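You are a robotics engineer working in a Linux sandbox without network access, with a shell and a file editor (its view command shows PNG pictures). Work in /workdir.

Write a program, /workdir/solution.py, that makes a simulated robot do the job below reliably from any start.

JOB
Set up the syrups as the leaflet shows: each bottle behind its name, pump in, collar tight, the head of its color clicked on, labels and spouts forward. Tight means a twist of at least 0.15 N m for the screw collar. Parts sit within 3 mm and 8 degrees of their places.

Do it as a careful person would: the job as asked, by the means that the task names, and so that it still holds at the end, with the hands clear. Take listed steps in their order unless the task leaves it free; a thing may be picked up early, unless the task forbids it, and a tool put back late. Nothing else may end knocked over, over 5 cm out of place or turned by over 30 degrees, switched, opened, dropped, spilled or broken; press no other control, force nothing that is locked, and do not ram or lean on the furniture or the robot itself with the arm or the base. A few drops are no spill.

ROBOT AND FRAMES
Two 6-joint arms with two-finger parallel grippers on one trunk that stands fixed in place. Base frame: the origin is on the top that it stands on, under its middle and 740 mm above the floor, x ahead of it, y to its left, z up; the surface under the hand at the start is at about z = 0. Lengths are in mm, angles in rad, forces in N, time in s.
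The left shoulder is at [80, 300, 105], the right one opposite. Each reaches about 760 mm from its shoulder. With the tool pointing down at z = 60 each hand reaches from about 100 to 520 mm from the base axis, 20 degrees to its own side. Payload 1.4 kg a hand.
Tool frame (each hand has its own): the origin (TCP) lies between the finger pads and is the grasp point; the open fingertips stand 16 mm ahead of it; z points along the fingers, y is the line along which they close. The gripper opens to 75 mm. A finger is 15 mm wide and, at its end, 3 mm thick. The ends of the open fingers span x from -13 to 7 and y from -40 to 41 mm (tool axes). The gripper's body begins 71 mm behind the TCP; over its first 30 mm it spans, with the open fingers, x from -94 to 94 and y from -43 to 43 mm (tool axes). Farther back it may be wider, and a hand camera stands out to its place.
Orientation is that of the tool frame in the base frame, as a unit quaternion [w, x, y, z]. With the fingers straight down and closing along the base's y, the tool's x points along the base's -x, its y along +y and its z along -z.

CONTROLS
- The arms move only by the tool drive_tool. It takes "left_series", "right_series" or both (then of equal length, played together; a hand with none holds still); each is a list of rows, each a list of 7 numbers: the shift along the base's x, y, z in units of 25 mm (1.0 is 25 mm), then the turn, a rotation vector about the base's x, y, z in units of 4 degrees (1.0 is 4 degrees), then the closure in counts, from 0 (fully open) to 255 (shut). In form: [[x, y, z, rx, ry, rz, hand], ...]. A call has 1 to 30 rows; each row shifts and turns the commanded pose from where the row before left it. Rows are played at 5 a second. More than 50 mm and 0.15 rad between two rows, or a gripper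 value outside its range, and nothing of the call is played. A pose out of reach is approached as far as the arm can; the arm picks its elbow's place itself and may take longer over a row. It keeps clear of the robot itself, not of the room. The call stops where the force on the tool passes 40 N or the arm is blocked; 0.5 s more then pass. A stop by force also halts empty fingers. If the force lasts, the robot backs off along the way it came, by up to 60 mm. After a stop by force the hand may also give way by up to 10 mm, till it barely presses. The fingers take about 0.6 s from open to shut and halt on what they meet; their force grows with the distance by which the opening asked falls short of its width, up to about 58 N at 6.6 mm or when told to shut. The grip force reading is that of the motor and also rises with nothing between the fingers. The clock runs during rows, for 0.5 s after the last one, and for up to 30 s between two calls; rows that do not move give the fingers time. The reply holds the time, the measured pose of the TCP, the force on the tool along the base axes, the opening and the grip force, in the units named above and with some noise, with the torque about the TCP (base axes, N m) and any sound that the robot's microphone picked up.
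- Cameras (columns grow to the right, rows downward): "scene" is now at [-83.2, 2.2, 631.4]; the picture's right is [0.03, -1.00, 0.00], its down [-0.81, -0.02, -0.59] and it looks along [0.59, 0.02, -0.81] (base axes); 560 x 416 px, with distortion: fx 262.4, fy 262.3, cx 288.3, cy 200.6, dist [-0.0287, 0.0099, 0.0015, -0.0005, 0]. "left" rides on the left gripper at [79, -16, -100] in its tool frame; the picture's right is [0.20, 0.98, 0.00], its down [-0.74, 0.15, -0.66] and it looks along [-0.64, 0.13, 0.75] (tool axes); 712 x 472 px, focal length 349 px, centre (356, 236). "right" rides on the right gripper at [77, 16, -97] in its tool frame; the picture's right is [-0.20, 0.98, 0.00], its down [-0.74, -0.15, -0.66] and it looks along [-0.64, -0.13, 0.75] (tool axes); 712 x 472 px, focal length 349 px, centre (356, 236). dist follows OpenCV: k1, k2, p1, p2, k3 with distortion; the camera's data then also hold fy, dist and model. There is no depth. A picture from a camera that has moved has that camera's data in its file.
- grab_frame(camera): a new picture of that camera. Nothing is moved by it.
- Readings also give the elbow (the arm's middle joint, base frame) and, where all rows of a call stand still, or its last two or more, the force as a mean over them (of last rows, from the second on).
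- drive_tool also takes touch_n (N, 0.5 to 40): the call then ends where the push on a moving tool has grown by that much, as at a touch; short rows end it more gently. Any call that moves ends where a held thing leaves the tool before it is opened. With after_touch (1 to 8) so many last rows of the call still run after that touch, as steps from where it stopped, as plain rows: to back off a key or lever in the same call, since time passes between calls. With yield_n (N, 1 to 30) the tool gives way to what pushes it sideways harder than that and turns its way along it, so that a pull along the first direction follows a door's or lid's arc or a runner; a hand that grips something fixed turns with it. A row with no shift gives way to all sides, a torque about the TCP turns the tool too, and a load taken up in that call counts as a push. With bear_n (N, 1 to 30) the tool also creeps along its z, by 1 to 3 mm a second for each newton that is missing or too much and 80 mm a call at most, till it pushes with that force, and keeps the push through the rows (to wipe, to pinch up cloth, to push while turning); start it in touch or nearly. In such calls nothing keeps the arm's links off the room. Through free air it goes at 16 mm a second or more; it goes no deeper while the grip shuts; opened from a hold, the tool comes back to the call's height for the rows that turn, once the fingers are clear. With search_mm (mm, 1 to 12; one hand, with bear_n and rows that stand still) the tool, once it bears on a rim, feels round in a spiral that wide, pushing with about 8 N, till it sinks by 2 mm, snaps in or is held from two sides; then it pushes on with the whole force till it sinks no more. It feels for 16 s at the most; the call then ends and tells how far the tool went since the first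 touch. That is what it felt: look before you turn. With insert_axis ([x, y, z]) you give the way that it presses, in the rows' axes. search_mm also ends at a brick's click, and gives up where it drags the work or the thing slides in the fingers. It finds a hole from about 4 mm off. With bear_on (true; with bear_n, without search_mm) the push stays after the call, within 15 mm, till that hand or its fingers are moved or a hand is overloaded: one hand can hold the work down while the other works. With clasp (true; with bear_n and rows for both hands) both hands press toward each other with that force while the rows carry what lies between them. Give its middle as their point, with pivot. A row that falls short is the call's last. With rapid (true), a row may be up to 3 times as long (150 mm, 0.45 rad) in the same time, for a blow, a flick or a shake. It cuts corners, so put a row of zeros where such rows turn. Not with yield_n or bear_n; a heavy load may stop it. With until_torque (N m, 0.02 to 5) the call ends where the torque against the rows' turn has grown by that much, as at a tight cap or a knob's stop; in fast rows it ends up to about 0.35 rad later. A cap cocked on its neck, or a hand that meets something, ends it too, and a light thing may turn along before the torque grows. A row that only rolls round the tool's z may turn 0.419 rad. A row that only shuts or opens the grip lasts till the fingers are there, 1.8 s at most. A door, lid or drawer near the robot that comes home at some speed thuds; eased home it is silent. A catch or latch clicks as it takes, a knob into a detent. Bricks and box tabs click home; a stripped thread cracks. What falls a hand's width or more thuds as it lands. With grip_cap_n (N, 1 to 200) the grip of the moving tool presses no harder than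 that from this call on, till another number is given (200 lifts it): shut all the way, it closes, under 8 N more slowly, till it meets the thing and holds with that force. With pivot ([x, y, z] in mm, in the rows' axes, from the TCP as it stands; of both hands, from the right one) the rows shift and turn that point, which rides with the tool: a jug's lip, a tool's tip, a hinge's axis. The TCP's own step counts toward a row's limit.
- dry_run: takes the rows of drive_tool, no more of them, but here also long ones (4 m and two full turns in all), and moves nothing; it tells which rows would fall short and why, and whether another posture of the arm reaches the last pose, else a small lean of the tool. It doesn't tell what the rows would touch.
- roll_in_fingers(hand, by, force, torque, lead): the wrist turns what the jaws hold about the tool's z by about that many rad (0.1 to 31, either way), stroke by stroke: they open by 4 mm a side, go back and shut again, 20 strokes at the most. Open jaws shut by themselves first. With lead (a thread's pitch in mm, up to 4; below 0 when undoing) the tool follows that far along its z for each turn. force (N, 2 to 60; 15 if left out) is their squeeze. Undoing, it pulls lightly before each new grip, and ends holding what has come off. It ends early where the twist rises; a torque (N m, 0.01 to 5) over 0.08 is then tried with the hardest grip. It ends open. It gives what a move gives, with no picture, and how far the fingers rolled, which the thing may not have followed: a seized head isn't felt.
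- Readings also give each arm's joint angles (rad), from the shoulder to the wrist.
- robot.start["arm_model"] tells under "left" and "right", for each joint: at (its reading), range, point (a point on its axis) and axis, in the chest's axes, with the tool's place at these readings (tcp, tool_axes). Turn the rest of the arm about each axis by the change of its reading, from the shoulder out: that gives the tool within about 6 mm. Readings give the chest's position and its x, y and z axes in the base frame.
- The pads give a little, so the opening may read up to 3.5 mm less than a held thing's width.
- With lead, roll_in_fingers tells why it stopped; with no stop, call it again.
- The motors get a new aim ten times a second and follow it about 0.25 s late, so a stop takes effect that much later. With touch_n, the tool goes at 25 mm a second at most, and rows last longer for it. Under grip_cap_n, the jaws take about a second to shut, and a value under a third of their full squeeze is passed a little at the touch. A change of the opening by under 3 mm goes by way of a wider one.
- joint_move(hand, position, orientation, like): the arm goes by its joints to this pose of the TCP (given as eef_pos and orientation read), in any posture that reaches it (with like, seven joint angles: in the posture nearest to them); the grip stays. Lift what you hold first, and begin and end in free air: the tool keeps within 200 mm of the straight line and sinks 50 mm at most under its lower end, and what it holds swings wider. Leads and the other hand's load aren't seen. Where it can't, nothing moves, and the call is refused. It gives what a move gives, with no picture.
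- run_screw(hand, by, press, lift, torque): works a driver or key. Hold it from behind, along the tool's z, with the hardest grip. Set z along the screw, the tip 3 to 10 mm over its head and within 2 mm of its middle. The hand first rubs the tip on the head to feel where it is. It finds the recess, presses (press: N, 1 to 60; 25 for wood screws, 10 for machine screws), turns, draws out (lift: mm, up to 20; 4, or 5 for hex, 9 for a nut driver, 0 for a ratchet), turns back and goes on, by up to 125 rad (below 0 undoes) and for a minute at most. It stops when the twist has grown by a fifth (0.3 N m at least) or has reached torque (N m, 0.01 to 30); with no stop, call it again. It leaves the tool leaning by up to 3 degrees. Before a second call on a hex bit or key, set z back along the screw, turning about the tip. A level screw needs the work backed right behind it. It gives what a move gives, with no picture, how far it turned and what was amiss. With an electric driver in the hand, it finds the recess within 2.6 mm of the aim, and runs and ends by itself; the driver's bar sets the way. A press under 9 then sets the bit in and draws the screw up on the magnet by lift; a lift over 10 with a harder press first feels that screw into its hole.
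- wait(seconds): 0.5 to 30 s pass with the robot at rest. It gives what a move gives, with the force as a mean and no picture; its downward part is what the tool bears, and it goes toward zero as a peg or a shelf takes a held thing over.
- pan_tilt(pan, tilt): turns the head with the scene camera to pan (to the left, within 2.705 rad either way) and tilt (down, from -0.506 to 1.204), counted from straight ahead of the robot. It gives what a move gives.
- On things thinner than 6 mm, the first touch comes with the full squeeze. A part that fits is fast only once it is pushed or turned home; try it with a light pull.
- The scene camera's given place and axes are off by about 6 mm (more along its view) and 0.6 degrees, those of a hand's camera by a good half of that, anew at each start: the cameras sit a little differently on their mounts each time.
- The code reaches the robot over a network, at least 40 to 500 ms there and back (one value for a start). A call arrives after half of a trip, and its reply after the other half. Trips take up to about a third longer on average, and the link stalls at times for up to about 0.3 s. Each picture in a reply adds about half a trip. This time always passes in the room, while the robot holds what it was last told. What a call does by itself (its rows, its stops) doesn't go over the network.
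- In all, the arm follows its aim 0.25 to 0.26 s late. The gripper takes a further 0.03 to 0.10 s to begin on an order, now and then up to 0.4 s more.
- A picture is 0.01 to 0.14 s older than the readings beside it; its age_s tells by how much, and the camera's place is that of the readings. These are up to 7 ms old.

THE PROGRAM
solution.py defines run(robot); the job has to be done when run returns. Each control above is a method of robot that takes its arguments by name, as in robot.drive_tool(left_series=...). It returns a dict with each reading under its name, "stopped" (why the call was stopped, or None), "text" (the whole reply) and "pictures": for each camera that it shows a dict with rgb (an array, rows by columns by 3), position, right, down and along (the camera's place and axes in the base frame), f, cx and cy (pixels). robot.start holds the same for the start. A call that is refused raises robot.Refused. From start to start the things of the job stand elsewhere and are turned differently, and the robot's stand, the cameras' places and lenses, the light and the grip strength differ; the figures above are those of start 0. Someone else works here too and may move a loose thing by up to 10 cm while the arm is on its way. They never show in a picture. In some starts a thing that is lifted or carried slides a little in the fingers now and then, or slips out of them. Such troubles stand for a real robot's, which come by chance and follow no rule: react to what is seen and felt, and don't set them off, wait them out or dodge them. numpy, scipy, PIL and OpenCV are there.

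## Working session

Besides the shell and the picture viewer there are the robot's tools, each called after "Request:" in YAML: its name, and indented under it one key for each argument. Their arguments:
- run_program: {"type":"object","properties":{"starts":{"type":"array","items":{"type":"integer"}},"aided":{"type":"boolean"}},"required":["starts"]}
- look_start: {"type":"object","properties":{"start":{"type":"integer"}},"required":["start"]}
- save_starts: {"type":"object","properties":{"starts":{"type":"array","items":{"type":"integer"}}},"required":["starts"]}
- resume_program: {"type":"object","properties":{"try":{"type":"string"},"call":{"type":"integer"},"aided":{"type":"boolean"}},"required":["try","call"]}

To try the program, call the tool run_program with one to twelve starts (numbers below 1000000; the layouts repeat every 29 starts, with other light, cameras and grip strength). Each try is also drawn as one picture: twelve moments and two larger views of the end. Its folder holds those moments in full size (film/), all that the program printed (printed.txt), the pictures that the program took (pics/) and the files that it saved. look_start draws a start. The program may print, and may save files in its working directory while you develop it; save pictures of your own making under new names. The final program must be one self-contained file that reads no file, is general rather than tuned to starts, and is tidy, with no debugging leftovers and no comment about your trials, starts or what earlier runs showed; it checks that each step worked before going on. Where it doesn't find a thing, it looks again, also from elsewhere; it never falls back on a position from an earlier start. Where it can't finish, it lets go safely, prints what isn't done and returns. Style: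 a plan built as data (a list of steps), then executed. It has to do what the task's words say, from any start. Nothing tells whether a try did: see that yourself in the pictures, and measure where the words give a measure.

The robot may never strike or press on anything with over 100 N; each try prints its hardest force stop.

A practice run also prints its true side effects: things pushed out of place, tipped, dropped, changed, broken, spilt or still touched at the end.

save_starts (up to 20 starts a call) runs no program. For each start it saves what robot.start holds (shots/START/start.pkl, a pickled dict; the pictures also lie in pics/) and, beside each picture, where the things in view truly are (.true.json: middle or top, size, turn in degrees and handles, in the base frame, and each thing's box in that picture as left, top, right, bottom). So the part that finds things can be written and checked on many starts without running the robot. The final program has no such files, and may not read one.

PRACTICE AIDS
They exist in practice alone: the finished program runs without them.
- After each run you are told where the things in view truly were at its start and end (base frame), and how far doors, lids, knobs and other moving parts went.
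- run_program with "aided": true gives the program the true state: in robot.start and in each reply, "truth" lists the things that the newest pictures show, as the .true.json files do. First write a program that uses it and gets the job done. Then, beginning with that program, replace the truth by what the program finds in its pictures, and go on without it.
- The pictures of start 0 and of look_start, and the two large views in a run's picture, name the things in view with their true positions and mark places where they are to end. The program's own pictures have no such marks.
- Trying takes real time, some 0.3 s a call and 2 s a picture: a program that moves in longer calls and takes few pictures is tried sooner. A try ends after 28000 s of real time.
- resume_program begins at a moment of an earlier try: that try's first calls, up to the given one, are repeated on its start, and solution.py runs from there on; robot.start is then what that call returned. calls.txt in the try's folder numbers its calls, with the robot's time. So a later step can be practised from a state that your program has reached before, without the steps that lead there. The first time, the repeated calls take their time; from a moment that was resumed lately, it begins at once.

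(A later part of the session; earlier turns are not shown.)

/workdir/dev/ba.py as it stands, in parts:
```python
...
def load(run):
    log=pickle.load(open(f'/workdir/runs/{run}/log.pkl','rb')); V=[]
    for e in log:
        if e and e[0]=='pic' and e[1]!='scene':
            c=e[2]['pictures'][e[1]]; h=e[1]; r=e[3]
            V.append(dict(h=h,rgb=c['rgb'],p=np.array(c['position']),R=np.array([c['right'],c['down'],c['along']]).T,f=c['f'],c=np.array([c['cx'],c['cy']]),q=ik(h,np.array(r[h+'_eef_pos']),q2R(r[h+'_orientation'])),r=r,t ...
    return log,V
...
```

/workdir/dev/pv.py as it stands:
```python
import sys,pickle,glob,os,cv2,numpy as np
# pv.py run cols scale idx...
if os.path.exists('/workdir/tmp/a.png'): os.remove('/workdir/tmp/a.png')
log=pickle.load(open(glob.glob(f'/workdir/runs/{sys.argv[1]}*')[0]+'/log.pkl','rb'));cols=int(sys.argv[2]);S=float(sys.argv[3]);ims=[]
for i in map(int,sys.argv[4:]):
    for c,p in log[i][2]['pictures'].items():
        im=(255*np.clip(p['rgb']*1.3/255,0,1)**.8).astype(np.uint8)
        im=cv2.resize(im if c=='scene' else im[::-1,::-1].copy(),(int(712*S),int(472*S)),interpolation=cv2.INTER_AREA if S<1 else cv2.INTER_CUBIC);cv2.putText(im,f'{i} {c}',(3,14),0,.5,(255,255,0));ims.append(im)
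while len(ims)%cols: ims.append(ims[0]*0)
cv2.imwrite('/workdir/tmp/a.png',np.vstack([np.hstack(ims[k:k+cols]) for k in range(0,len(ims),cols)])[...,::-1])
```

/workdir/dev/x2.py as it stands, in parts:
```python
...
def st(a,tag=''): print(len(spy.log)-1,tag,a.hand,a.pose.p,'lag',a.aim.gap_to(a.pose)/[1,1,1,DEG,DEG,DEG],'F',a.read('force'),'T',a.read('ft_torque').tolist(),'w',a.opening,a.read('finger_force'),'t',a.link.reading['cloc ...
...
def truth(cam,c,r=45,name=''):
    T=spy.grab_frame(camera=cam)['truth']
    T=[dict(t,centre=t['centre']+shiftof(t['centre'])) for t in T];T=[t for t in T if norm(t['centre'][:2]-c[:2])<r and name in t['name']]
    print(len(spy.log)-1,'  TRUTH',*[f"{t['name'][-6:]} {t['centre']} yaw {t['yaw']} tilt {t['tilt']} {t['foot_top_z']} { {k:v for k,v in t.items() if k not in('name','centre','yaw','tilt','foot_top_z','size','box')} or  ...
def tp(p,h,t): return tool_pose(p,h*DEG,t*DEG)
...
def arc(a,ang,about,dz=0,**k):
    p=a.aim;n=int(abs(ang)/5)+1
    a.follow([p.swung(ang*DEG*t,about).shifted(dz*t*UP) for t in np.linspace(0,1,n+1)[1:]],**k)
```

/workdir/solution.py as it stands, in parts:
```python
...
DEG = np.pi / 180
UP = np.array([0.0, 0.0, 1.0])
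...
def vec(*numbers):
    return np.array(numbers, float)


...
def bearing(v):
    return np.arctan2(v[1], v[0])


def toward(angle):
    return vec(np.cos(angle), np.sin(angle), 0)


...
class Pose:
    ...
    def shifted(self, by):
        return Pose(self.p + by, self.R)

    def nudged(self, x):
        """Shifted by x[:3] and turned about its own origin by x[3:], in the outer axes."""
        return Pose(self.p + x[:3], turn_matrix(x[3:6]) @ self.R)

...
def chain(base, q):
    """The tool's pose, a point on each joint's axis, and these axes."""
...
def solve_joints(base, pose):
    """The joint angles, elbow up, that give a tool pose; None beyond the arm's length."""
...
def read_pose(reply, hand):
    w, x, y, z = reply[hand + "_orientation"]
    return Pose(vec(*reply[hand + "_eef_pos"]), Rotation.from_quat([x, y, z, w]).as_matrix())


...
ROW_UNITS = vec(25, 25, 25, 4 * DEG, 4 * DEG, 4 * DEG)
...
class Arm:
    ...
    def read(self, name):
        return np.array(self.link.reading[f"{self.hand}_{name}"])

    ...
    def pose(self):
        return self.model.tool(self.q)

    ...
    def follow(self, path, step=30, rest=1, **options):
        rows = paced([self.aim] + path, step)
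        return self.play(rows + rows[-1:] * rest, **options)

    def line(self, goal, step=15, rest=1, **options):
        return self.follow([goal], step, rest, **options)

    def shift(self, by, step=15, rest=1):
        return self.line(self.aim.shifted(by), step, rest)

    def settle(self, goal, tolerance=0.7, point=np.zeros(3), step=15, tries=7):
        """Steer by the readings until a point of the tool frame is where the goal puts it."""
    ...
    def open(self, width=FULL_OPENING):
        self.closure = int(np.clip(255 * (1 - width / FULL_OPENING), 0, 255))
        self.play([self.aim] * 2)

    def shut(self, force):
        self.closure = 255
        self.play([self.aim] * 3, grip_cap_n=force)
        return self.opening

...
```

```bash
cd /workdir; d=$(ls -d runs/* | tail -1); echo $d; cut -c1-260 $d/out.txt; tail -1 $d/calls.txt
```

```text
runs/013_start0
1  right [325.  -23.3 182.4] lag [0. 0. 0. 0. 0. 0.] F [4.1 3.6 4.7] T [-0.05, 0.1, 0.01] w 34.3 29.4 t 146.4
2  right [326.2 -21.1 184.4] lag [ 1.3  2.3  2.   0.8 -0.7  0.6] F [-2.  -3.4 -2.8] T [0.04, -0.04, 0.04] w 34.3 28.7 t 148.7
3   TRUTH p pump [326.9 -22.1 130. ] yaw -47.0 tilt 0 [45.0, 215.0] ; bottle [325.9 -22.1  94. ] yaw 79.0 tilt 0 [16.0, 171.0] ; collar [326.9 -21.1 176. ] yaw -170.0 tilt 1 [166.0, 187.0] ;
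4  right [325.9 -21.4 184.3] lag [ 1.1  1.9  1.9  0.1 -0.8  0.6] F [-2.9 -6.7 -5.6] T [0.05, -0.04, 0.03] w 34.3 28.5 t 151.3
5   TRUTH p pump [326.9 -22.1 130. ] yaw -47.0 tilt 0 [45.0, 215.0] ; bottle [325.9 -22.1  94. ] yaw 80.0 tilt 0 [16.0, 171.0] ; collar [325.9 -21.1 176. ] yaw 170.0 tilt 1 [166.0, 187.0] ;
7   TRUTH p pump [326.9 -22.1 130. ] yaw -47.0 tilt 0 [45.0, 215.0] ; bottle [325.9 -22.1  94. ] yaw 80.0 tilt 0 [16.0, 171.0] ; collar [325.9 -22.1 174. ] yaw 170.0 tilt 0 [164.0, 184.0] ;
13 shut right [324.8 -23.3 181.3] lag [ 3.8  2.4  1.3  1.   0.3 -0.4] F [1.4 0.5 0.5] T [0.02, -0.1, -0.07] w 35.1 11.0 t 165.4
14  right [323.3 -21.6 181.1] lag [ 3.   1.3  1.4  0.3 -0.5  0.8] F [4.7 2.4 5.2] T [-0.07, 0.03, 0.09] w 34.9 11.0 t 168.0
15  right [323.7 -20.7 180.6] lag [ 2.6 -0.3  1.2 -0.2 -0.9  0.7] F [-1.3 -4.9 -0.1] T [0.04, -0.03, 0.08] w 34.9 11.4 t 170.6
16  right [324.4 -19.6 180.8] lag [ 1.  -0.9  1.7 -1.  -0.7  0.8] F [-2.  -6.4  0. ] T [-0.01, -0.07, 0.1] w 35.0 10.7 t 173.2
18   TRUTH p pump [324.9 -22.1 130. ] yaw -55.0 tilt 0 [45.0, 215.0] ; bottle [324.9 -23.1  94. ] yaw 73.0 tilt 0 [16.0, 171.0] ; collar [324.9 -23.1 173. ] yaw 78.0 tilt 0 [163.0, 183.0] ;
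20 shut right [324.5 -23.4 181.6] lag [ 3.5  2.2  2.5  0.7  0.2 -0.5] F [-2.4 -1.   0. ] T [-0.03, -0.03, -0.03] w 35.1 10.5 t 182.2
21  right [323.7 -20.4 181.6] lag [ 3.5  2.6  2.8  0.7 -0.7  1. ] F [4.4 2.  5.7] T [-0.05, 0.06, 0.12] w 35.1 10.6 t 184.8
22  right [325.  -20.4 181. ] lag [ 3.9 -0.1  2.6  0.2 -1.3  0.9] F [-2.3 -4.7  0.3] T [-0.04, -0.09, 0.1] w 35.1 10.1 t 187.4
23  right [326.9 -19.8 180.9] lag [ 3.5 -1.1  2.8 -0.8 -1.6  0.9] F [-3.  -6.   0.6] T [-0.02, -0.06, 0.08] w 35.1 10.0 t 190.1
25   TRUTH p pump [324.9 -23.1 130. ] yaw -56.0 tilt 0 [45.0, 215.0] ; bottle [324.9 -23.1  94. ] yaw 71.0 tilt 0 [16.0, 171.0] ; collar [324.9 -23.1 172. ] yaw -25.0 tilt 0 [162.0, 182.0] ;
27 shut right [324.1 -23.3 179.4] lag [ 3.1  2.5  1.3  0.8  0.2 -0.5] F [4.4 2.5 5.9] T [-0.18, 0.07, -0.1] w 35.2 13.1 t 199.0
28  right [323.  -21.8 179.5] lag [ 2.8  1.2  1.7  0.6 -0.5  0.9] F [4.4 1.8 4.3] T [-0.06, 0.07, 0.11] w 35.2 13.7 t 201.6
29  right [323.8 -20.2 179.3] lag [ 2.7  0.2  1.8 -0.2 -1.   0.8] F [ 1.1 -1.3 -1.2] T [0.05, -0.12, 0.11] w 35.2 13.1 t 204.2
30  right [325.3 -20.5 178.9] lag [ 2.1 -1.8  1.7 -0.8 -0.9  1. ] F [-1.8 -6.9  0.1] T [0.01, 0.01, 0.1] w 35.2 13.1 t 206.8
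32   TRUTH p pump [325.9 -22.1 130. ] yaw -59.0 tilt 0 [45.0, 215.0] ; bottle [324.9 -23.1  94. ] yaw 69.0 tilt 0 [16.0, 171.0] ; collar [324.9 -23.1 171. ] yaw -129.0 tilt 0 [161.0, 181.0] ;
34 shut right [323.8 -23.4 178.7] lag [ 2.8  2.4  1.5  0.8  0.1 -0.5] F [2.5 2.4 2.7] T [-0.15, 0.07, -0.02] w 34.5 15.8 t 215.7
35  right [323.  -21.2 178.5] lag [ 2.9  1.9  1.6  0.7 -0.5  0.5] F [ 3.1 -0.2  1.6] T [-0.02, 0.04, 0.09] w 34.5 15.6 t 218.3
36  right [323.5 -20.5 178.2] lag [ 2.5 -0.1  1.6 -0.  -1.2  0.8] F [-2.8 -5.1 -0.9] T [0.0, -0.06, 0.1] w 34.5 15.8 t 220.9
37  right [325.6 -20.  178. ] lag [ 2.4 -1.4  1.8 -0.9 -0.9  0.9] F [-1.7 -6.4 -0.4] T [0.0, 0.02, 0.11] w 34.5 15.9 t 223.5
39   TRUTH p pump [324.9 -23.1 130. ] yaw -61.0 tilt 0 [45.0, 215.0] ; bottle [324.9 -23.1  94. ] yaw 67.0 tilt 0 [16.0, 171.0] ; collar [324.9 -23.1 171. ] yaw 127.0 tilt 0 [161.0, 181.0] ;
41 shut right [324.1 -23.6 179.3] lag [ 3.1  2.3  3.   0.7  0.1 -0.5] F [4.  2.5 5.1] T [-0.12, 0.07, -0.07] w 35.3 15.8 t 232.4
42  right [322.9 -21.3 179. ] lag [ 2.8  1.9  3.   0.7 -0.7  0.7] F [-3.1 -4.1 -2.7] T [-0.02, -0.01, 0.12] w 35.3 15.5 t 235.1
43  right [324.5 -20.3 178.4] lag [ 3.6  0.2  2.7  0.1 -1.4  0.6] F [-3.4 -6.4 -0.5] T [-0.03, -0.01, 0.07] w 35.3 15.4 t 237.6
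44  right [326.3 -20.4 178.3] lag [ 3.2 -1.8  3.  -0.9 -1.4  0.9] F [-0.9 -4.5 -0.8] T [-0.05, -0.04, 0.11] w 35.3 15.9 t 240.2
46   TRUTH p pump [325.9 -23.1 130. ] yaw -62.0 tilt 0 [45.0, 215.0] ; bottle [324.9 -22.1  94. ] yaw 66.0 tilt 0 [16.0, 171.0] ; collar [324.9 -22.1 170. ] yaw 24.0 tilt 0 [160.0, 180.0] ;
48 shut right [323.9 -24.7 176.2] lag [ 2.8  1.4  0.8  0.4  0.3 -0.3] F [-4.2 -2.6 -1.2] T [0.12, -0.04, -0.05] w 34.1 16.6 t 249.1
49  right [322.3 -23.  176. ] lag [ 2.2  0.3  1.   0.3 -0.1  0.5] F [5.3 2.6 3. ] T [-0.06, 0.08, 0.07] w 34.1 16.5 t 251.7
50  right [322.8 -21.4 175.6] lag [ 2.  -0.9  0.9 -0.2 -0.5  0.8] F [-1.2 -3.5  0.1] T [-0.03, 0.0, 0.12] w 34.1 15.9 t 254.3
51  right [324.4 -20.1 175.3] lag [ 1.4 -1.5  0.9 -0.7 -0.4  1.1] F [-2.1 -6.6  0.3] T [-0.04, -0.01, 0.1] w 34.1 16.3 t 256.9
53   TRUTH p pump [324.9 -23.1 130. ] yaw -69.0 tilt 0 [45.0, 215.0] ; bottle [324.9 -23.1  94. ] yaw 59.0 tilt 0 [16.0, 171.0] ; collar [324.9 -23.1 169. ] yaw -80.0 tilt 0 [159.0, 179.0] ;
57 shut right [323.8 -23.9 175.1] lag [ 2.6  0.6  1.3  0.7  0.4 -0.6] F [4.1 2.8 5.1] T [-0.16, 0.12, -0.01] w 35.4 11.6 t 268.1
58  right [323.  -21.6 174.9] lag [ 2.   0.5  1.5  0.8 -0.3  0.6] F [-3.6 -4.3 -4.2] T [0.02, 0.0, 0.09] w 35.4 12.1 t 270.6
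59  right [324.8 -20.8 174.5] lag [ 2.5 -0.8  1.3  0.2 -0.7  0.8] F [-4.  -6.7 -4.5] T [0.0, -0.02, 0.09] w 35.4 12.3 t 273.2
60  right [326.3 -20.6 174.5] lag [ 1.9 -1.5  1.6 -0.7 -0.7  1.2] F [-3.1 -6.3  0.1] T [-0.04, -0.01, 0.07] w 35.4 12.1 t 275.8
62   TRUTH p pump [324.9 -23.1 130. ] yaw -73.0 tilt 0 [45.0, 215.0] ; bottle [324.9 -23.1  94. ] yaw 55.0 tilt 0 [16.0, 171.0] ; collar [324.9 -23.1 168. ] yaw 176.0 tilt 0 [158.0, 178.0] ;
64 shut right [325.  -23.2 175.4] lag [ 3.8  1.3  2.6  0.8  0.1 -0.5] F [2.5 1.8 4.3] T [-0.13, -0.01, -0.06] w 34.3 16.6 t 284.8
65  right [323.8 -21.5 175.3] lag [ 2.8  0.6  2.7  0.8 -0.8  1.4] F [4.8 0.7 5.5] T [-0.12, 0.05, 0.16] w 34.3 16.7 t 287.4
66  right [325.3 -20.8 174.9] lag [ 3.1 -0.8  2.7 -0.1 -1.1  1.1] F [-3.9 -5.1 -1.8] T [-0.09, -0.01, 0.15] w 34.3 16.7 t 290.0
67  right [327.7 -21.4 175. ] lag [ 3.2 -2.3  3.1 -1.  -1.1  1.5] F [-2.5 -6.5 -0.7] T [-0.08, 0.02, 0.15] w 34.3 16.5 t 292.6
69   TRUTH p pump [325.9 -23.1 130. ] yaw -153.0 tilt 0 [45.0, 215.0] ; bottle [324.9 -22.1  94. ] yaw -24.0 tilt 0 [16.0, 171.0] ; collar [324.9 -22.1 168. ] yaw 73.0 tilt 0 [158.0, 178.0] ;
72 shut right [324.7 -23.4 175.1] lag [ 4.2  1.3  3.2  0.6 -0.  -0.4] F [-2.9 -3.   0.7] T [0.0, -0.01, -0.06] w 35.5 15.6 t 302.7
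73  right [323.6 -20.2 174.7] lag [ 3.2  1.6  3.1  0.9 -0.8  1.3] F [-0.6 -4.2  2.1] T [-0.07, 0.06, 0.18] w 35.5 15.5 t 305.3
74  right [327.4 -18.4 174.9] lag [ 5.5  1.1  3.6  0.2 -1.6  1. ] F [-2.7 -6.1 -0.6] T [-0.02, -0.1, 0.12] w 35.5 16.0 t 307.9
75  right [329.5 -20.4 175.1] lag [ 5.  -2.   4.1 -1.  -1.7  1.1] F [-2.4 -5.7  0.5] T [-0.09, -0.06, 0.1] w 35.5 15.3 t 310.5
77   TRUTH p pump [324.9 -23.1 130. ] yaw 104.0 tilt 0 [45.0, 215.0] ; bottle [324.9 -23.1  94. ] yaw -127.0 tilt 0 [16.0, 171.0] ; collar [324.9 -23.1 168. ] yaw -31.0 tilt 0 [158.0, 178.0] ;
179 312.1 s grab_frame
```

```bash
cd /workdir; cat > dev/e6.py <<'E'
def main(L,R):
    b=vec(324.9,-23.1,108)
    arc(R,95,b);R.settle(tp((*b[:2],174),90,30),1)
    H=tp(b,-18,80);L.line(H.shifted(-55*toward(-18*DEG)+20*UP));truth('left',b,15);L.settle(H,1);truth('left',b,15);L.shut(25);st(L);truth('right',b,15);truth('scene',b,15)
    R.shut(30);st(R,'shut')
    for i in range(10):
        arc(R,-3,b);st(R);print('      L',L.pose.p,L.read('ft_torque').tolist(),bearing(L.pose.R[:,2])/DEG,'R head',bearing(R.pose.R[:,1])/DEG-90)
        if i%3==0: truth('left',b,15)
    for i in range(10):
        arc(R,-4,b);st(R);print('      L',L.pose.p,L.read('ft_torque').tolist(),bearing(L.pose.R[:,2])/DEG,'R head',bearing(R.pose.R[:,1])/DEG-90)
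        if i%3==0: truth('left',b,15)
    R.open(48);truth('left',b,15);truth('scene',b,15)
E
cat src/*.py dev/x2.py dev/e6.py > solution.py
```

```text
(no output)
```

Request:
resume_program:
  try: "013_start0"
  call: 179
  aided: true

```text
start 0: the program ran to its end; ended at 371 s after 46 calls; force stops 0; side effects: syr bottle3 is still touched; picture: runs/014_start0/film.png
truly, at the start (base frame, mm): lemon syrup bottle middle [402.0, 411.0, 78.0], turned -87.0 degrees; syrup pump middle [476.0, -253.0, 94.0], turned -61.0 degrees; raspberry syrup bottle middle [473.0, 334.0, 78.0], turned -112.0 degrees; syrup pump middle [501.0, -296.0, 94.0], turned -61.0 degrees; mint syrup bottle middle [447.0, 219.0, 78.0], turned -87.0 degrees; syrup pump middle [525.0, -340.0, 94.0], turned -61.0 degrees; lavender syrup bottle middle [332.0, 252.0, 78.0], turned 129.0 degrees; syrup pump middle [550.0, -383.0, 94.0], turned -61.0 degrees; screw collar middle [215.0, -112.0, 10.0], turned -125.0 degrees; pump head middle [160.0, 4.0, 12.0], turned -93.0 degrees; screw collar middle [429.0, -160.0, 10.0], turned -122.0 degrees; pump head middle [173.0, 114.0, 12.0], turned 135.0 degrees; screw collar middle [380.0, -304.0, 10.0], turned -56.0 degrees; pump head middle [205.0, -181.0, 12.0], turned 3.0 degrees; screw collar middle [313.0, -440.0, 10.0], turned -109.0 degrees; pump head middle [223.0, 26.0, 12.0], turned 6.0 degrees
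truly, at the end (base frame, mm): lemon syrup bottle middle [402.0, 411.0, 78.0], turned -87.0 degrees; syrup pump middle [332.0, -33.0, 131.0], turned 81.0 degrees; raspberry syrup bottle middle [473.0, 334.0, 78.0], turned -112.0 degrees; syrup pump middle [501.0, -296.0, 94.0], turned -61.0 degrees; mint syrup bottle middle [447.0, 219.0, 78.0], turned -87.0 degrees; syrup pump middle [526.0, -340.0, 94.0], turned -61.0 degrees; lavender syrup bottle middle [332.0, -32.0, 94.0], turned -148.0 degrees; syrup pump middle [550.0, -383.0, 94.0], turned -61.0 degrees; screw collar middle [333.0, -34.0, 168.0], turned -71.0 degrees; pump head middle [160.0, 4.0, 12.0], turned -93.0 degrees; screw collar middle [429.0, -160.0, 10.0], turned -122.0 degrees; pump head middle [173.0, 114.0, 12.0], turned 135.0 degrees; screw collar middle [380.0, -304.0, 10.0], turned -56.0 degrees; pump head middle [205.0, -181.0, 12.0], turned 3.0 degrees; screw collar middle [313.0, -440.0, 10.0], turned -109.0 degrees; pump head middle [223.0, 26.0, 12.0], turned 6.0 degrees
```

```bash
cd /workdir; d=$(ls -d runs/* | tail -1); echo $d; cut -c1-260 $d/out.txt; tail -1 $d/calls.txt
```

```text
runs/014_start0
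8   TRUTH p pump [324.9 -23.1 130. ] yaw 104.0 tilt 0 [45.0, 215.0] ; bottle [324.9 -23.1  94. ] yaw -127.0 tilt 0 [16.0, 171.0] ; collar [324.9 -23.1 168. ] yaw -31.0 tilt 0 [158.0, 178.0] ;
11   TRUTH p pump [324.9 -23.1 130. ] yaw 104.0 tilt 0 [45.0, 215.0] ; bottle [324.9 -23.1  94. ] yaw -127.0 tilt 0 [16.0, 171.0] ; collar [324.9 -23.1 168. ] yaw -31.0 tilt 0 [158.0, 178.0] ;
12  left [325.9 -24.5 111.2] lag [ 1.5  0.6 -0.  -0.1  0.   0.2] F [-0.5 -1.3  1.2] T [0.03, 0.06, 0.05] w 51.3 22.8 t 333.7
13   TRUTH p pump [323.9 -24.1 130. ] yaw 104.0 tilt 0 [45.0, 215.0] ; bottle [324.9 -23.1  94. ] yaw -127.0 tilt 0 [16.0, 171.0] ; collar [324.9 -23.1 168. ] yaw -31.0 tilt 0 [158.0, 178.0] ;
14   TRUTH p pump [323.9 -24.1 130. ] yaw 104.0 tilt 0 [45.0, 215.0] ; bottle [324.9 -23.1  94. ] yaw -127.0 tilt 0 [16.0, 171.0] ; collar [324.9 -23.1 168. ] yaw -31.0 tilt 0 [158.0, 178.0] ;
15 shut right [324.5 -23.1 173.9] lag [-2.6  1.2 -1.8 -0.2  0.3  0.1] F [-5.3 -3.8 -0.1] T [0.11, -0.06, -0.01] w 35.0 27.1 t 336.5
16  right [324.  -23.8 174.3] lag [-3.   0.7 -1.3 -0.1  0.2  1.9] F [5.  3.3 5.1] T [-0.09, -0.02, 0.27] w 35.0 26.2 t 337.9
      L [325.8 -24.7 111.2] [0.05, 0.06, -0.13] -17.477521205726106 R head 89.24369841189971
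17   TRUTH p pump [324.9 -24.1 130. ] yaw 104.0 tilt 0 [45.0, 215.0] ; bottle [324.9 -23.1  94. ] yaw -128.0 tilt 0 [16.0, 171.0] ; collar [324.9 -24.1 168. ] yaw -32.0 tilt 0 [158.0, 178.0] ;
18  right [324.1 -23.6 174.3] lag [-2.8  0.9 -1.4 -0.1  0.2  2.1] F [4.9 1.5 5. ] T [-0.06, 0.01, 0.36] w 35.0 26.4 t 339.8
      L [325.7 -24.9 111.2] [0.04, 0.06, -0.23] -17.56397683735336 R head 86.4760695179956
19  right [323.7 -23.8 174.3] lag [-3.2  0.9 -1.4 -0.3  0.1  2.4] F [3.8 1.2 3. ] T [-0.01, 0.08, 0.46] w 35.0 25.7 t 341.1
      L [325.6 -25.  111.1] [0.02, -0.04, -0.32] -17.78308683052056 R head 83.77176369058273
20  right [323.9 -23.9 174.2] lag [-2.8  0.9 -1.4 -0.5  0.   2.9] F [5.  1.5 5.7] T [-0.07, 0.08, 0.55] w 35.0 26.2 t 342.5
      L [325.3 -25.3 111.1] [0.03, 0.0, -0.38] -17.77124445033548 R head 81.24750576570028
21   TRUTH p pump [323.9 -24.1 130. ] yaw 102.0 tilt 0 [45.0, 215.0] ; bottle [324.9 -24.1  94. ] yaw -128.0 tilt 0 [16.0, 171.0] ; collar [324.9 -24.1 168. ] yaw -40.0 tilt 0 [158.0, 178.0] ;
22  right [323.1 -24.7 174.3] lag [-3.6  0.2 -1.3 -0.4 -0.2  4.9] F [ 9.1 -1.   7.1] T [0.36, 1.18, 1.33] w 35.0 25.4 t 344.4
      L [325.1 -25.8 111.2] [-0.76, -1.83, -1.08] -18.25332853496891 R head 80.27938158094776
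23  right [323.3 -25.5 174.1] lag [-3.3 -0.5 -1.6 -0.5 -0.1  5.6] F [11.8 -4.2  8.4] T [0.58, 1.77, 1.68] w 35.0 25.9 t 345.7
      L [325.  -26.1 111.3] [-1.16, -2.58, -1.4] -18.265061159366986 R head 77.94498591254742
24  right [323.8 -26.3 174.5] lag [-2.6 -1.2 -1.1 -0.4 -0.3  5.9] F [12.  -6.8  8.4] T [0.86, 1.71, 1.79] w 35.0 26.3 t 347.1
      L [324.8 -26.2 111.3] [-1.47, -2.67, -1.6] -18.29991512945457 R head 75.2934155992385
25   TRUTH p pump [324.9 -26.1 131. ] yaw 99.0 tilt 1 [45.0, 216.0] ; bottle [324.9 -25.1  94. ] yaw -132.0 tilt 1 [16.0, 172.0] ; collar [325.9 -27.1 168. ] yaw -44.0 tilt 1 [158.0, 179.0] ;
26  right [323.  -26.7 174.7] lag [-3.3 -1.5 -0.9 -0.2 -0.4  6.7] F [ 14.4 -13.3   6.7] T [1.37, 2.5, 2.33] w 35.1 26.2 t 348.9
      L [324.6 -26.3 111.2] [-2.19, -3.75, -2.13] -18.334088965354304 R head 73.08489730631422
27  right [323.  -26.8 174.5] lag [-3.1 -1.5 -1.1 -0.7  0.4  2.8] F [ 4.5 -0.4  4.7] T [-0.1, 0.16, 0.24] w 35.0 26.7 t 350.2
      L [324.4 -25.8 110.3] [-0.18, 0.01, -0.26] -18.304908468096876 R head 66.17106700321642
28  right [323.7 -26.3 174.7] lag [-2.4 -0.9 -0.9 -0.7  0.6  1.3] F [ 3.  -0.2  3.8] T [-0.03, 0.13, 0.24] w 34.4 26.7 t 351.6
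      L [324.4 -25.8 110.3] [-0.19, -0.11, -0.26] -18.1441709931639 R head 61.63628970519375
29   TRUTH p pump [323.9 -26.1 130. ] yaw 96.0 tilt 1 [45.0, 216.0] ; bottle [324.9 -25.1  94. ] yaw -134.0 tilt 1 [16.0, 172.0] ; collar [324.9 -27.1 168. ] yaw -47.0 tilt 1 [158.0, 179.0] ;
30  right [323.1 -25.7 174.4] lag [-2.7 -0.3 -1.2 -0.9  0.3  2.1] F [4.3 0.  5.5] T [-0.16, 0.35, 0.41] w 34.3 28.7 t 353.7
      L [324.6 -25.6 109.6] [-0.13, -0.08, -0.37] -18.109153282617807 R head 58.47369721526647
31   TRUTH p pump [322.9 -26.1 130. ] yaw 95.0 tilt 1 [45.0, 216.0] ; bottle [323.9 -25.1  94. ] yaw -135.0 tilt 1 [16.0, 172.0] ; collar [323.9 -26.1 168. ] yaw -48.0 tilt 1 [158.0, 179.0] ;
32  right [323.  -25.9 174.3] lag [-2.7 -0.3 -1.3 -0.8 -0.   3.6] F [4.9 0.6 7.3] T [-0.14, 0.14, 0.65] w 34.3 28.2 t 355.4
      L [324.8 -25.7 109.5] [-0.17, -0.06, -0.51] -18.108689824871547 R head 55.999825223258995
33  right [322.5 -25.5 174.2] lag [-3.   0.1 -1.3 -0.8  0.2  5.5] F [ 9.1 -2.8  6.2] T [0.54, 1.08, 1.36] w 34.2 28.5 t 357.0
      L [324.8 -25.8 109.5] [-0.8, -1.41, -1.12] -18.10867801700337 R head 53.829467478845174
34  right [321.9 -26.4 174.4] lag [-3.4 -0.7 -1.1 -0.6  0.3  6.4] F [ 9.8 -8.9  2.2] T [1.04, 1.67, 1.82] w 34.0 29.1 t 358.4
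      L [324.7 -25.8 109.7] [-1.32, -2.39, -1.67] -18.09665255238381 R head 50.721483231962225
35   TRUTH p pump [322.9 -26.1 130. ] yaw 93.0 tilt 1 [45.0, 216.0] ; bottle [323.9 -25.1  94. ] yaw -136.0 tilt 1 [16.0, 172.0] ; collar [323.9 -26.1 168. ] yaw -52.0 tilt 1 [158.0, 179.0] ;
36  right [322.6 -26.3 174.3] lag [-2.5 -0.6 -1.3 -0.7  0.1  4.3] F [ 7.7 -3.1  5.1] T [0.5, 1.03, 1.08] w 34.1 29.5 t 360.2
      L [324.3 -25.3 109.4] [-0.81, -1.19, -0.91] -17.87348551646718 R head 44.669003623727605
37  right [322.6 -25.9 174.5] lag [-2.3 -0.1 -1.  -0.8  0.2  5.3] F [ 9.1 -4.9  4. ] T [0.86, 1.23, 1.45] w 34.1 29.5 t 361.6
      L [324.2 -25.  109.4] [-1.09, -1.68, -1.25] -17.850029091320916 R head 41.68708352078045
38  right [322.1 -26.4 174.7] lag [-2.6 -0.6 -0.8 -0.6  0.6  5.1] F [ 8.5 -7.1  2.4] T [1.08, 1.36, 1.42] w 34.1 29.7 t 363.0
      L [324.3 -25.6 110. ] [-1.28, -1.99, -1.23] -17.83508859515928 R head 37.44533313916136
39   TRUTH p pump [322.9 -26.1 131. ] yaw 82.0 tilt 1 [45.0, 216.0] ; bottle [323.9 -25.1  94. ] yaw -147.0 tilt 1 [16.0, 172.0] ; collar [323.9 -27.1 169. ] yaw -66.0 tilt 1 [158.0, 179.0] ;
40  right [321.9 -26.3 174.4] lag [-2.6 -0.6 -1.1 -0.6  0.6  5.9] F [ 7.8 -8.6  2.3] T [1.07, 1.31, 1.63] w 34.1 29.6 t 364.8
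      L [324.3 -25.7 109.9] [-1.35, -1.99, -1.35] -17.921313874333887 R head 34.308217454200815
41  right [321.6 -26.4 174.5] lag [-2.7 -0.7 -1.  -0.6  0.7  5.7] F [  5.  -13.6  -0.1] T [1.12, 1.45, 1.62] w 34.6 31.6 t 366.2
      L [324.3 -25.8 109.8] [-1.41, -2.18, -1.35] -17.932956604579314 R head 30.09190722985754
42  right [320.7 -26.8 174.4] lag [-3.4 -1.1 -1.1 -0.5  0.9  4.6] F [  6.  -10.3   1.6] T [0.99, 1.49, 1.28] w 34.8 33.2 t 367.6
      L [324.4 -25.7 109.6] [-1.29, -2.1, -1.12] -17.7838469062576 R head 24.985621402030162
43   TRUTH p pump [323.9 -26.1 131. ] yaw 80.0 tilt 1 [45.0, 216.0] ; bottle [323.9 -25.1  94. ] yaw -148.0 tilt 1 [16.0, 172.0] ; collar [323.9 -26.1 168. ] yaw -71.0 tilt 1 [158.0, 179.0] ;
45   TRUTH p pump [323.9 -26.1 131. ] yaw 81.0 tilt 1 [45.0, 216.0] ; bottle [323.9 -25.1  94. ] yaw -148.0 tilt 1 [16.0, 172.0] ; collar [324.9 -27.1 168. ] yaw -71.0 tilt 1 [158.0, 179.0] ;
46   TRUTH p pump [323.9 -26.1 131. ] yaw 81.0 tilt 1 [45.0, 216.0] ; bottle [323.9 -25.1  94. ] yaw -148.0 tilt 1 [16.0, 172.0] ; collar [324.9 -27.1 168. ] yaw -71.0 tilt 1 [158.0, 179.0] ;
225 370.1 s grab_frame
```

```bash
cd /workdir; python3 dev/pv.py 014 2 1 8 11 13 14 25 46
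```

```text
(no output)
```

View /workdir/tmp/a.png

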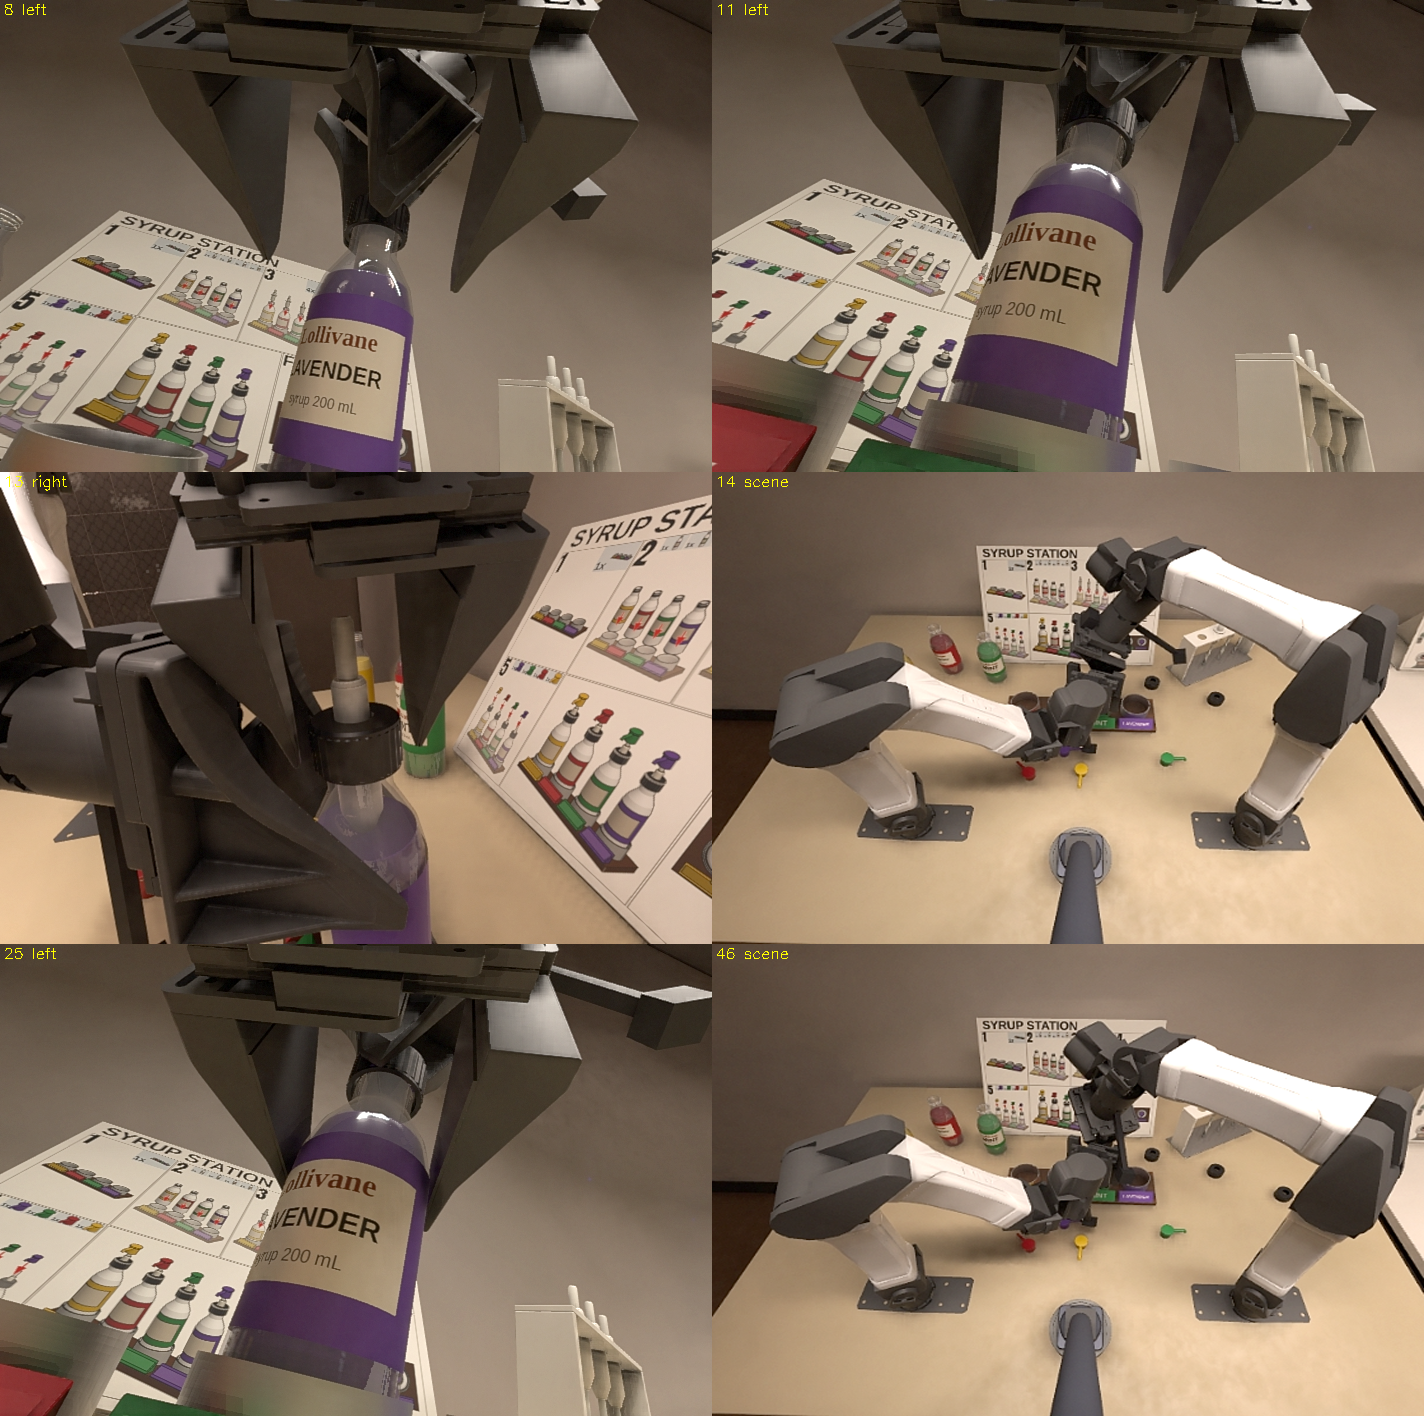

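```bash
cd /workdir; cat > tmp/k.py <<'E'
exec(open('/workdir/dev/tools.py').read())
import glob
D=[]
for f in sorted(glob.glob('runs/009*/log.pkl')+glob.glob('runs/01*/log.pkl')):
    log=pickle.load(open(f,'rb'));r0=[e[2] for e in log if 'clock' in e[2]][0]
    for h,s in(('left',1),('right',-1)):
        o=read_pose(r0,h);b=vec(60,300*s,105);d=[]
        for n,k,r in log:
            if h+'_series' in k:
                for row in k[h+'_series']: o=o.nudged(np.array(row[:6])*ROW_UNITS)
                q=solve_joints(b,read_pose(r,h));t,P,A=chain(b,q)
                tau=np.cross(A,(t.p-P)/1000)@r[h+'_force']+A@r[h+'_ft_torque']
                d.append(np.r_[(q-solve_joints(b,o))/DEG,tau])
        if len(d)>3: D.append(np.diff(d,axis=0))
D=np.vstack(D)
for j in range(6):
    x,y=D[:,6+j],D[:,j];k=x@y/(x@x);print(j,'deg/Nm %.2f  K %.0f'%(k,57.3/k),'res %.2f of %.2f'%(np.std(y-k*x),y.std()))
E
python3 tmp/k.py
cat > dev/e6.py <<'E'
def main(L,R):
    b=vec(324.9,-23.1,108)
    L.open(70);L.shift(-55*toward(-18*DEG)+20*UP);L.line(tp((290,50,200),-70,70),25);L.open()
    R.shift(70*UP);R.open(50)
    R.follow([tp((250,-110,230),40,35),tp((152,5,70),30,30)]);t=truth('right',vec(166,10),105,'head');t=min(t,key=lambda t:abs(t['yaw']+93));c=t['centre']+14*toward((t['yaw']+90)*DEG);h=t['yaw']+90+30
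    R.settle(tp((*c[:2],50),h,30),2);R.settle(tp((*c[:2],22),h,30));truth('right',c);R.shut(40);st(R);truth('right',c)
    R.shift(40*UP);R.shift(vec(100,-30,190),30)
    print(R.settle(tp((*b[:2],247),30,30)));truth('left',b);truth('right',b)
    L.line(tp((300,20,240),-65,88));truth('left',b)
E
cat src/*.py dev/x2.py dev/e6.py > solution.py
```

```text
0 deg/Nm -0.01  K -8366 res 0.19 of 0.19
1 deg/Nm 0.02  K 2947 res 0.25 of 0.25
2 deg/Nm 0.02  K 2620 res 0.36 of 0.36
3 deg/Nm -0.01  K -6320 res 0.78 of 0.78
4 deg/Nm 1.02  K 56 res 0.49 of 0.53
5 deg/Nm 2.99  K 19 res 0.53 of 0.80
```

Request:
resume_program:
  try: "014_start0"
  call: 225
  aided: true

```text
start 0: the program ran to its end; ended at 418 s after 31 calls; force stops 0; side effects: syr head0 is still touched; picture: runs/015_start0/film.png
truly, at the start (base frame, mm): lemon syrup bottle middle [402.0, 411.0, 78.0], turned -87.0 degrees; syrup pump middle [476.0, -253.0, 94.0], turned -61.0 degrees; raspberry syrup bottle middle [473.0, 334.0, 78.0], turned -112.0 degrees; syrup pump middle [501.0, -296.0, 94.0], turned -61.0 degrees; mint syrup bottle middle [447.0, 219.0, 78.0], turned -87.0 degrees; syrup pump middle [525.0, -340.0, 94.0], turned -61.0 degrees; lavender syrup bottle middle [332.0, 252.0, 78.0], turned 129.0 degrees; syrup pump middle [550.0, -383.0, 94.0], turned -61.0 degrees; screw collar middle [215.0, -112.0, 10.0], turned -125.0 degrees; pump head middle [160.0, 4.0, 12.0], turned -93.0 degrees; screw collar middle [429.0, -160.0, 10.0], turned -122.0 degrees; pump head middle [173.0, 114.0, 12.0], turned 135.0 degrees; screw collar middle [380.0, -304.0, 10.0], turned -56.0 degrees; pump head middle [205.0, -181.0, 12.0], turned 3.0 degrees; screw collar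 middle [313.0, -440.0, 10.0], turned -109.0 degrees; pump head middle [223.0, 26.0, 12.0], turned 6.0 degrees
truly, at the end (base frame, mm): lemon syrup bottle middle [402.0, 411.0, 78.0], turned -87.0 degrees; syrup pump middle [331.0, -30.0, 130.0], turned 81.0 degrees; syrup pump middle [501.0, -296.0, 94.0], turned -61.0 degrees; mint syrup bottle middle [447.0, 219.0, 78.0], turned -87.0 degrees; syrup pump middle [526.0, -340.0, 94.0], turned -61.0 degrees; lavender syrup bottle middle [332.0, -30.0, 94.0], turned -147.0 degrees; syrup pump middle [550.0, -383.0, 94.0], turned -61.0 degrees; screw collar middle [332.0, -30.0, 168.0], turned -71.0 degrees; pump head middle [316.0, -31.0, 237.0], turned -90.0 degrees; screw collar middle [429.0, -160.0, 10.0], turned -122.0 degrees; pump head middle [173.0, 114.0, 12.0], turned 135.0 degrees; screw collar middle [380.0, -304.0, 10.0], turned -56.0 degrees; pump head middle [205.0, -181.0, 12.0], turned 3.0 degrees; pump head middle [223.0, 26.0, 12.0], turned 6.0 degrees; pump rack middle [324.0, 10.0, 22.0], turned -90.0 degrees; leaflet middle [594.0, 40.0, 133.0], turned -90.0 degrees
```

```bash
cd /workdir; d=$(ls -d runs/* | tail -1); echo $d; cut -c1-330 $d/out.txt; tail -1 $d/calls.txt;python3 dev/pv.py 015 2 1 $(grep TRUTH $d/out.txt | cut -d' ' -f1)
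```

```text
runs/015_start0
9   TRUTH p head [151.7   9.9  12. ] yaw -93.0 tilt 0 [0.0, 24.0] ; p head [214.6  32.3  12. ] yaw 6.0 tilt 0 [0.0, 24.0] ;
17   TRUTH p head [151.7   9.9  12. ] yaw -93.0 tilt 0 [0.0, 24.0] ;
18  right [166.4  10.2  22.8] lag [-1.1 -0.2 -0.2 -0.3 -0.1 -0.2] F [ 0.2  1.8 -0.6] T [0.0, 0.02, 0.04] w 24.1 37.7 t 400.9
19   TRUTH p head [150.7  10.9  12. ] yaw -93.0 tilt 1 [0.0, 25.0] ;
[0.2 0.3 0.6]
28   TRUTH p pump [322.9 -23.1 130. ] yaw 81.0 tilt 0 [45.0, 215.0] ; bottle [323.9 -23.1  94. ] yaw -147.0 tilt 0 [16.0, 171.0] ; collar [323.9 -23.1 168. ] yaw -71.0 tilt 0 [158.0, 178.0] ; p head [307.9 -24.2 237. ] yaw -90.0 tilt 1 [224.0, 249.0] ; p rack [315.6  16.9  22. ] yaw -90.0 tilt 0 [0.0, 44.0] ;
29   TRUTH p pump [322.9 -23.1 130. ] yaw 81.0 tilt 0 [45.0, 215.0] ; bottle [323.9 -23.1  94. ] yaw -147.0 tilt 0 [16.0, 171.0] ; collar [323.9 -23.1 168. ] yaw -71.0 tilt 0 [158.0, 178.0] ; p head [307.9 -24.2 237. ] yaw -90.0 tilt 1 [224.0, 249.0] ; p rack [315.6  16.9  22. ] yaw -90.0 tilt 0 [0.0, 44.0] ;
31   TRUTH p pump [322.9 -23.1 130. ] yaw 81.0 tilt 0 [45.0, 215.0] ; bottle [323.9 -23.1  94. ] yaw -147.0 tilt 0 [16.0, 171.0] ; collar [323.9 -23.1 168. ] yaw -71.0 tilt 0 [158.0, 178.0] ; p head [307.9 -24.2 237. ] yaw -90.0 tilt 1 [224.0, 249.0] ; p rack [315.6  16.9  22. ] yaw -90.0 tilt 0 [0.0, 44.0] ;
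256 417.8 s grab_frame
```

View /workdir/tmp/a.png

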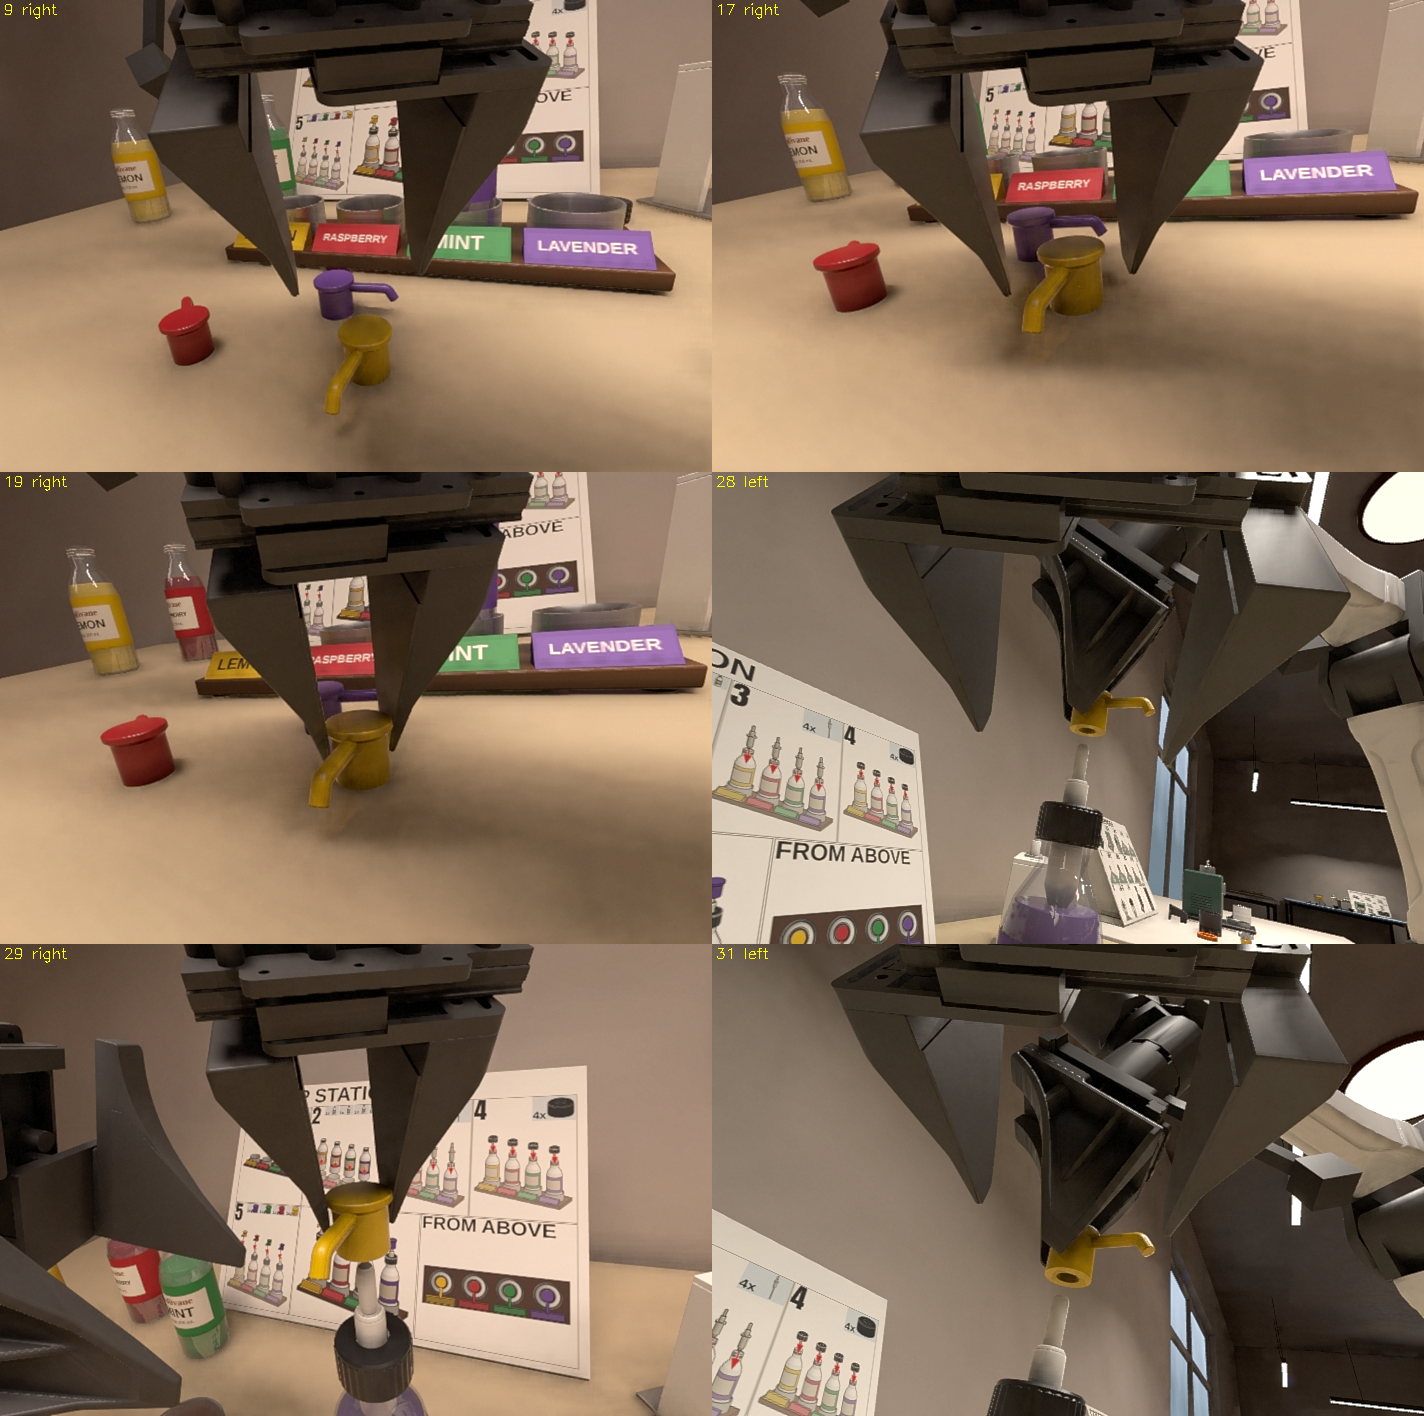

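```bash
cd /workdir; cat > dev/e6.py <<'E'
def main(L,R):
    b=vec(323.2,-23.1,108)
    p=R.pose.p+vec(1.3,1,0)
    print(R.settle(tp((*p[:2],240),30,30),.5));truth('left',b,20)
    def qq(): print('      dq',(R.q-solve_joints(R.model.base,R.order))/DEG)
    for i in range(12):
        r=R.shift(-3*UP);st(R);qq()
        if i in(3,6): truth('left',b,20)
        if 'click' in r['text']: break
    truth('left',b,20)
    for i in range(2): R.shift(-2*UP);st(R);qq()
    truth('left',b,20);truth('right',b,20)
    R.line(tp((*p[:2],R.pose.p[2]),30,30));st(R)
    arc(R,15,b);st(R);truth('left',b,20);arc(R,-15,b);st(R);truth('left',b,20)
    R.shift(8*UP);st(R);truth('left',b,20);R.shift(-8*UP)
    R.open(45);R.shift(30*UP);truth('left',b,20);truth('right',b,20)
E
cat src/*.py dev/x2.py dev/e6.py > solution.py
```

```text
(no output)
```

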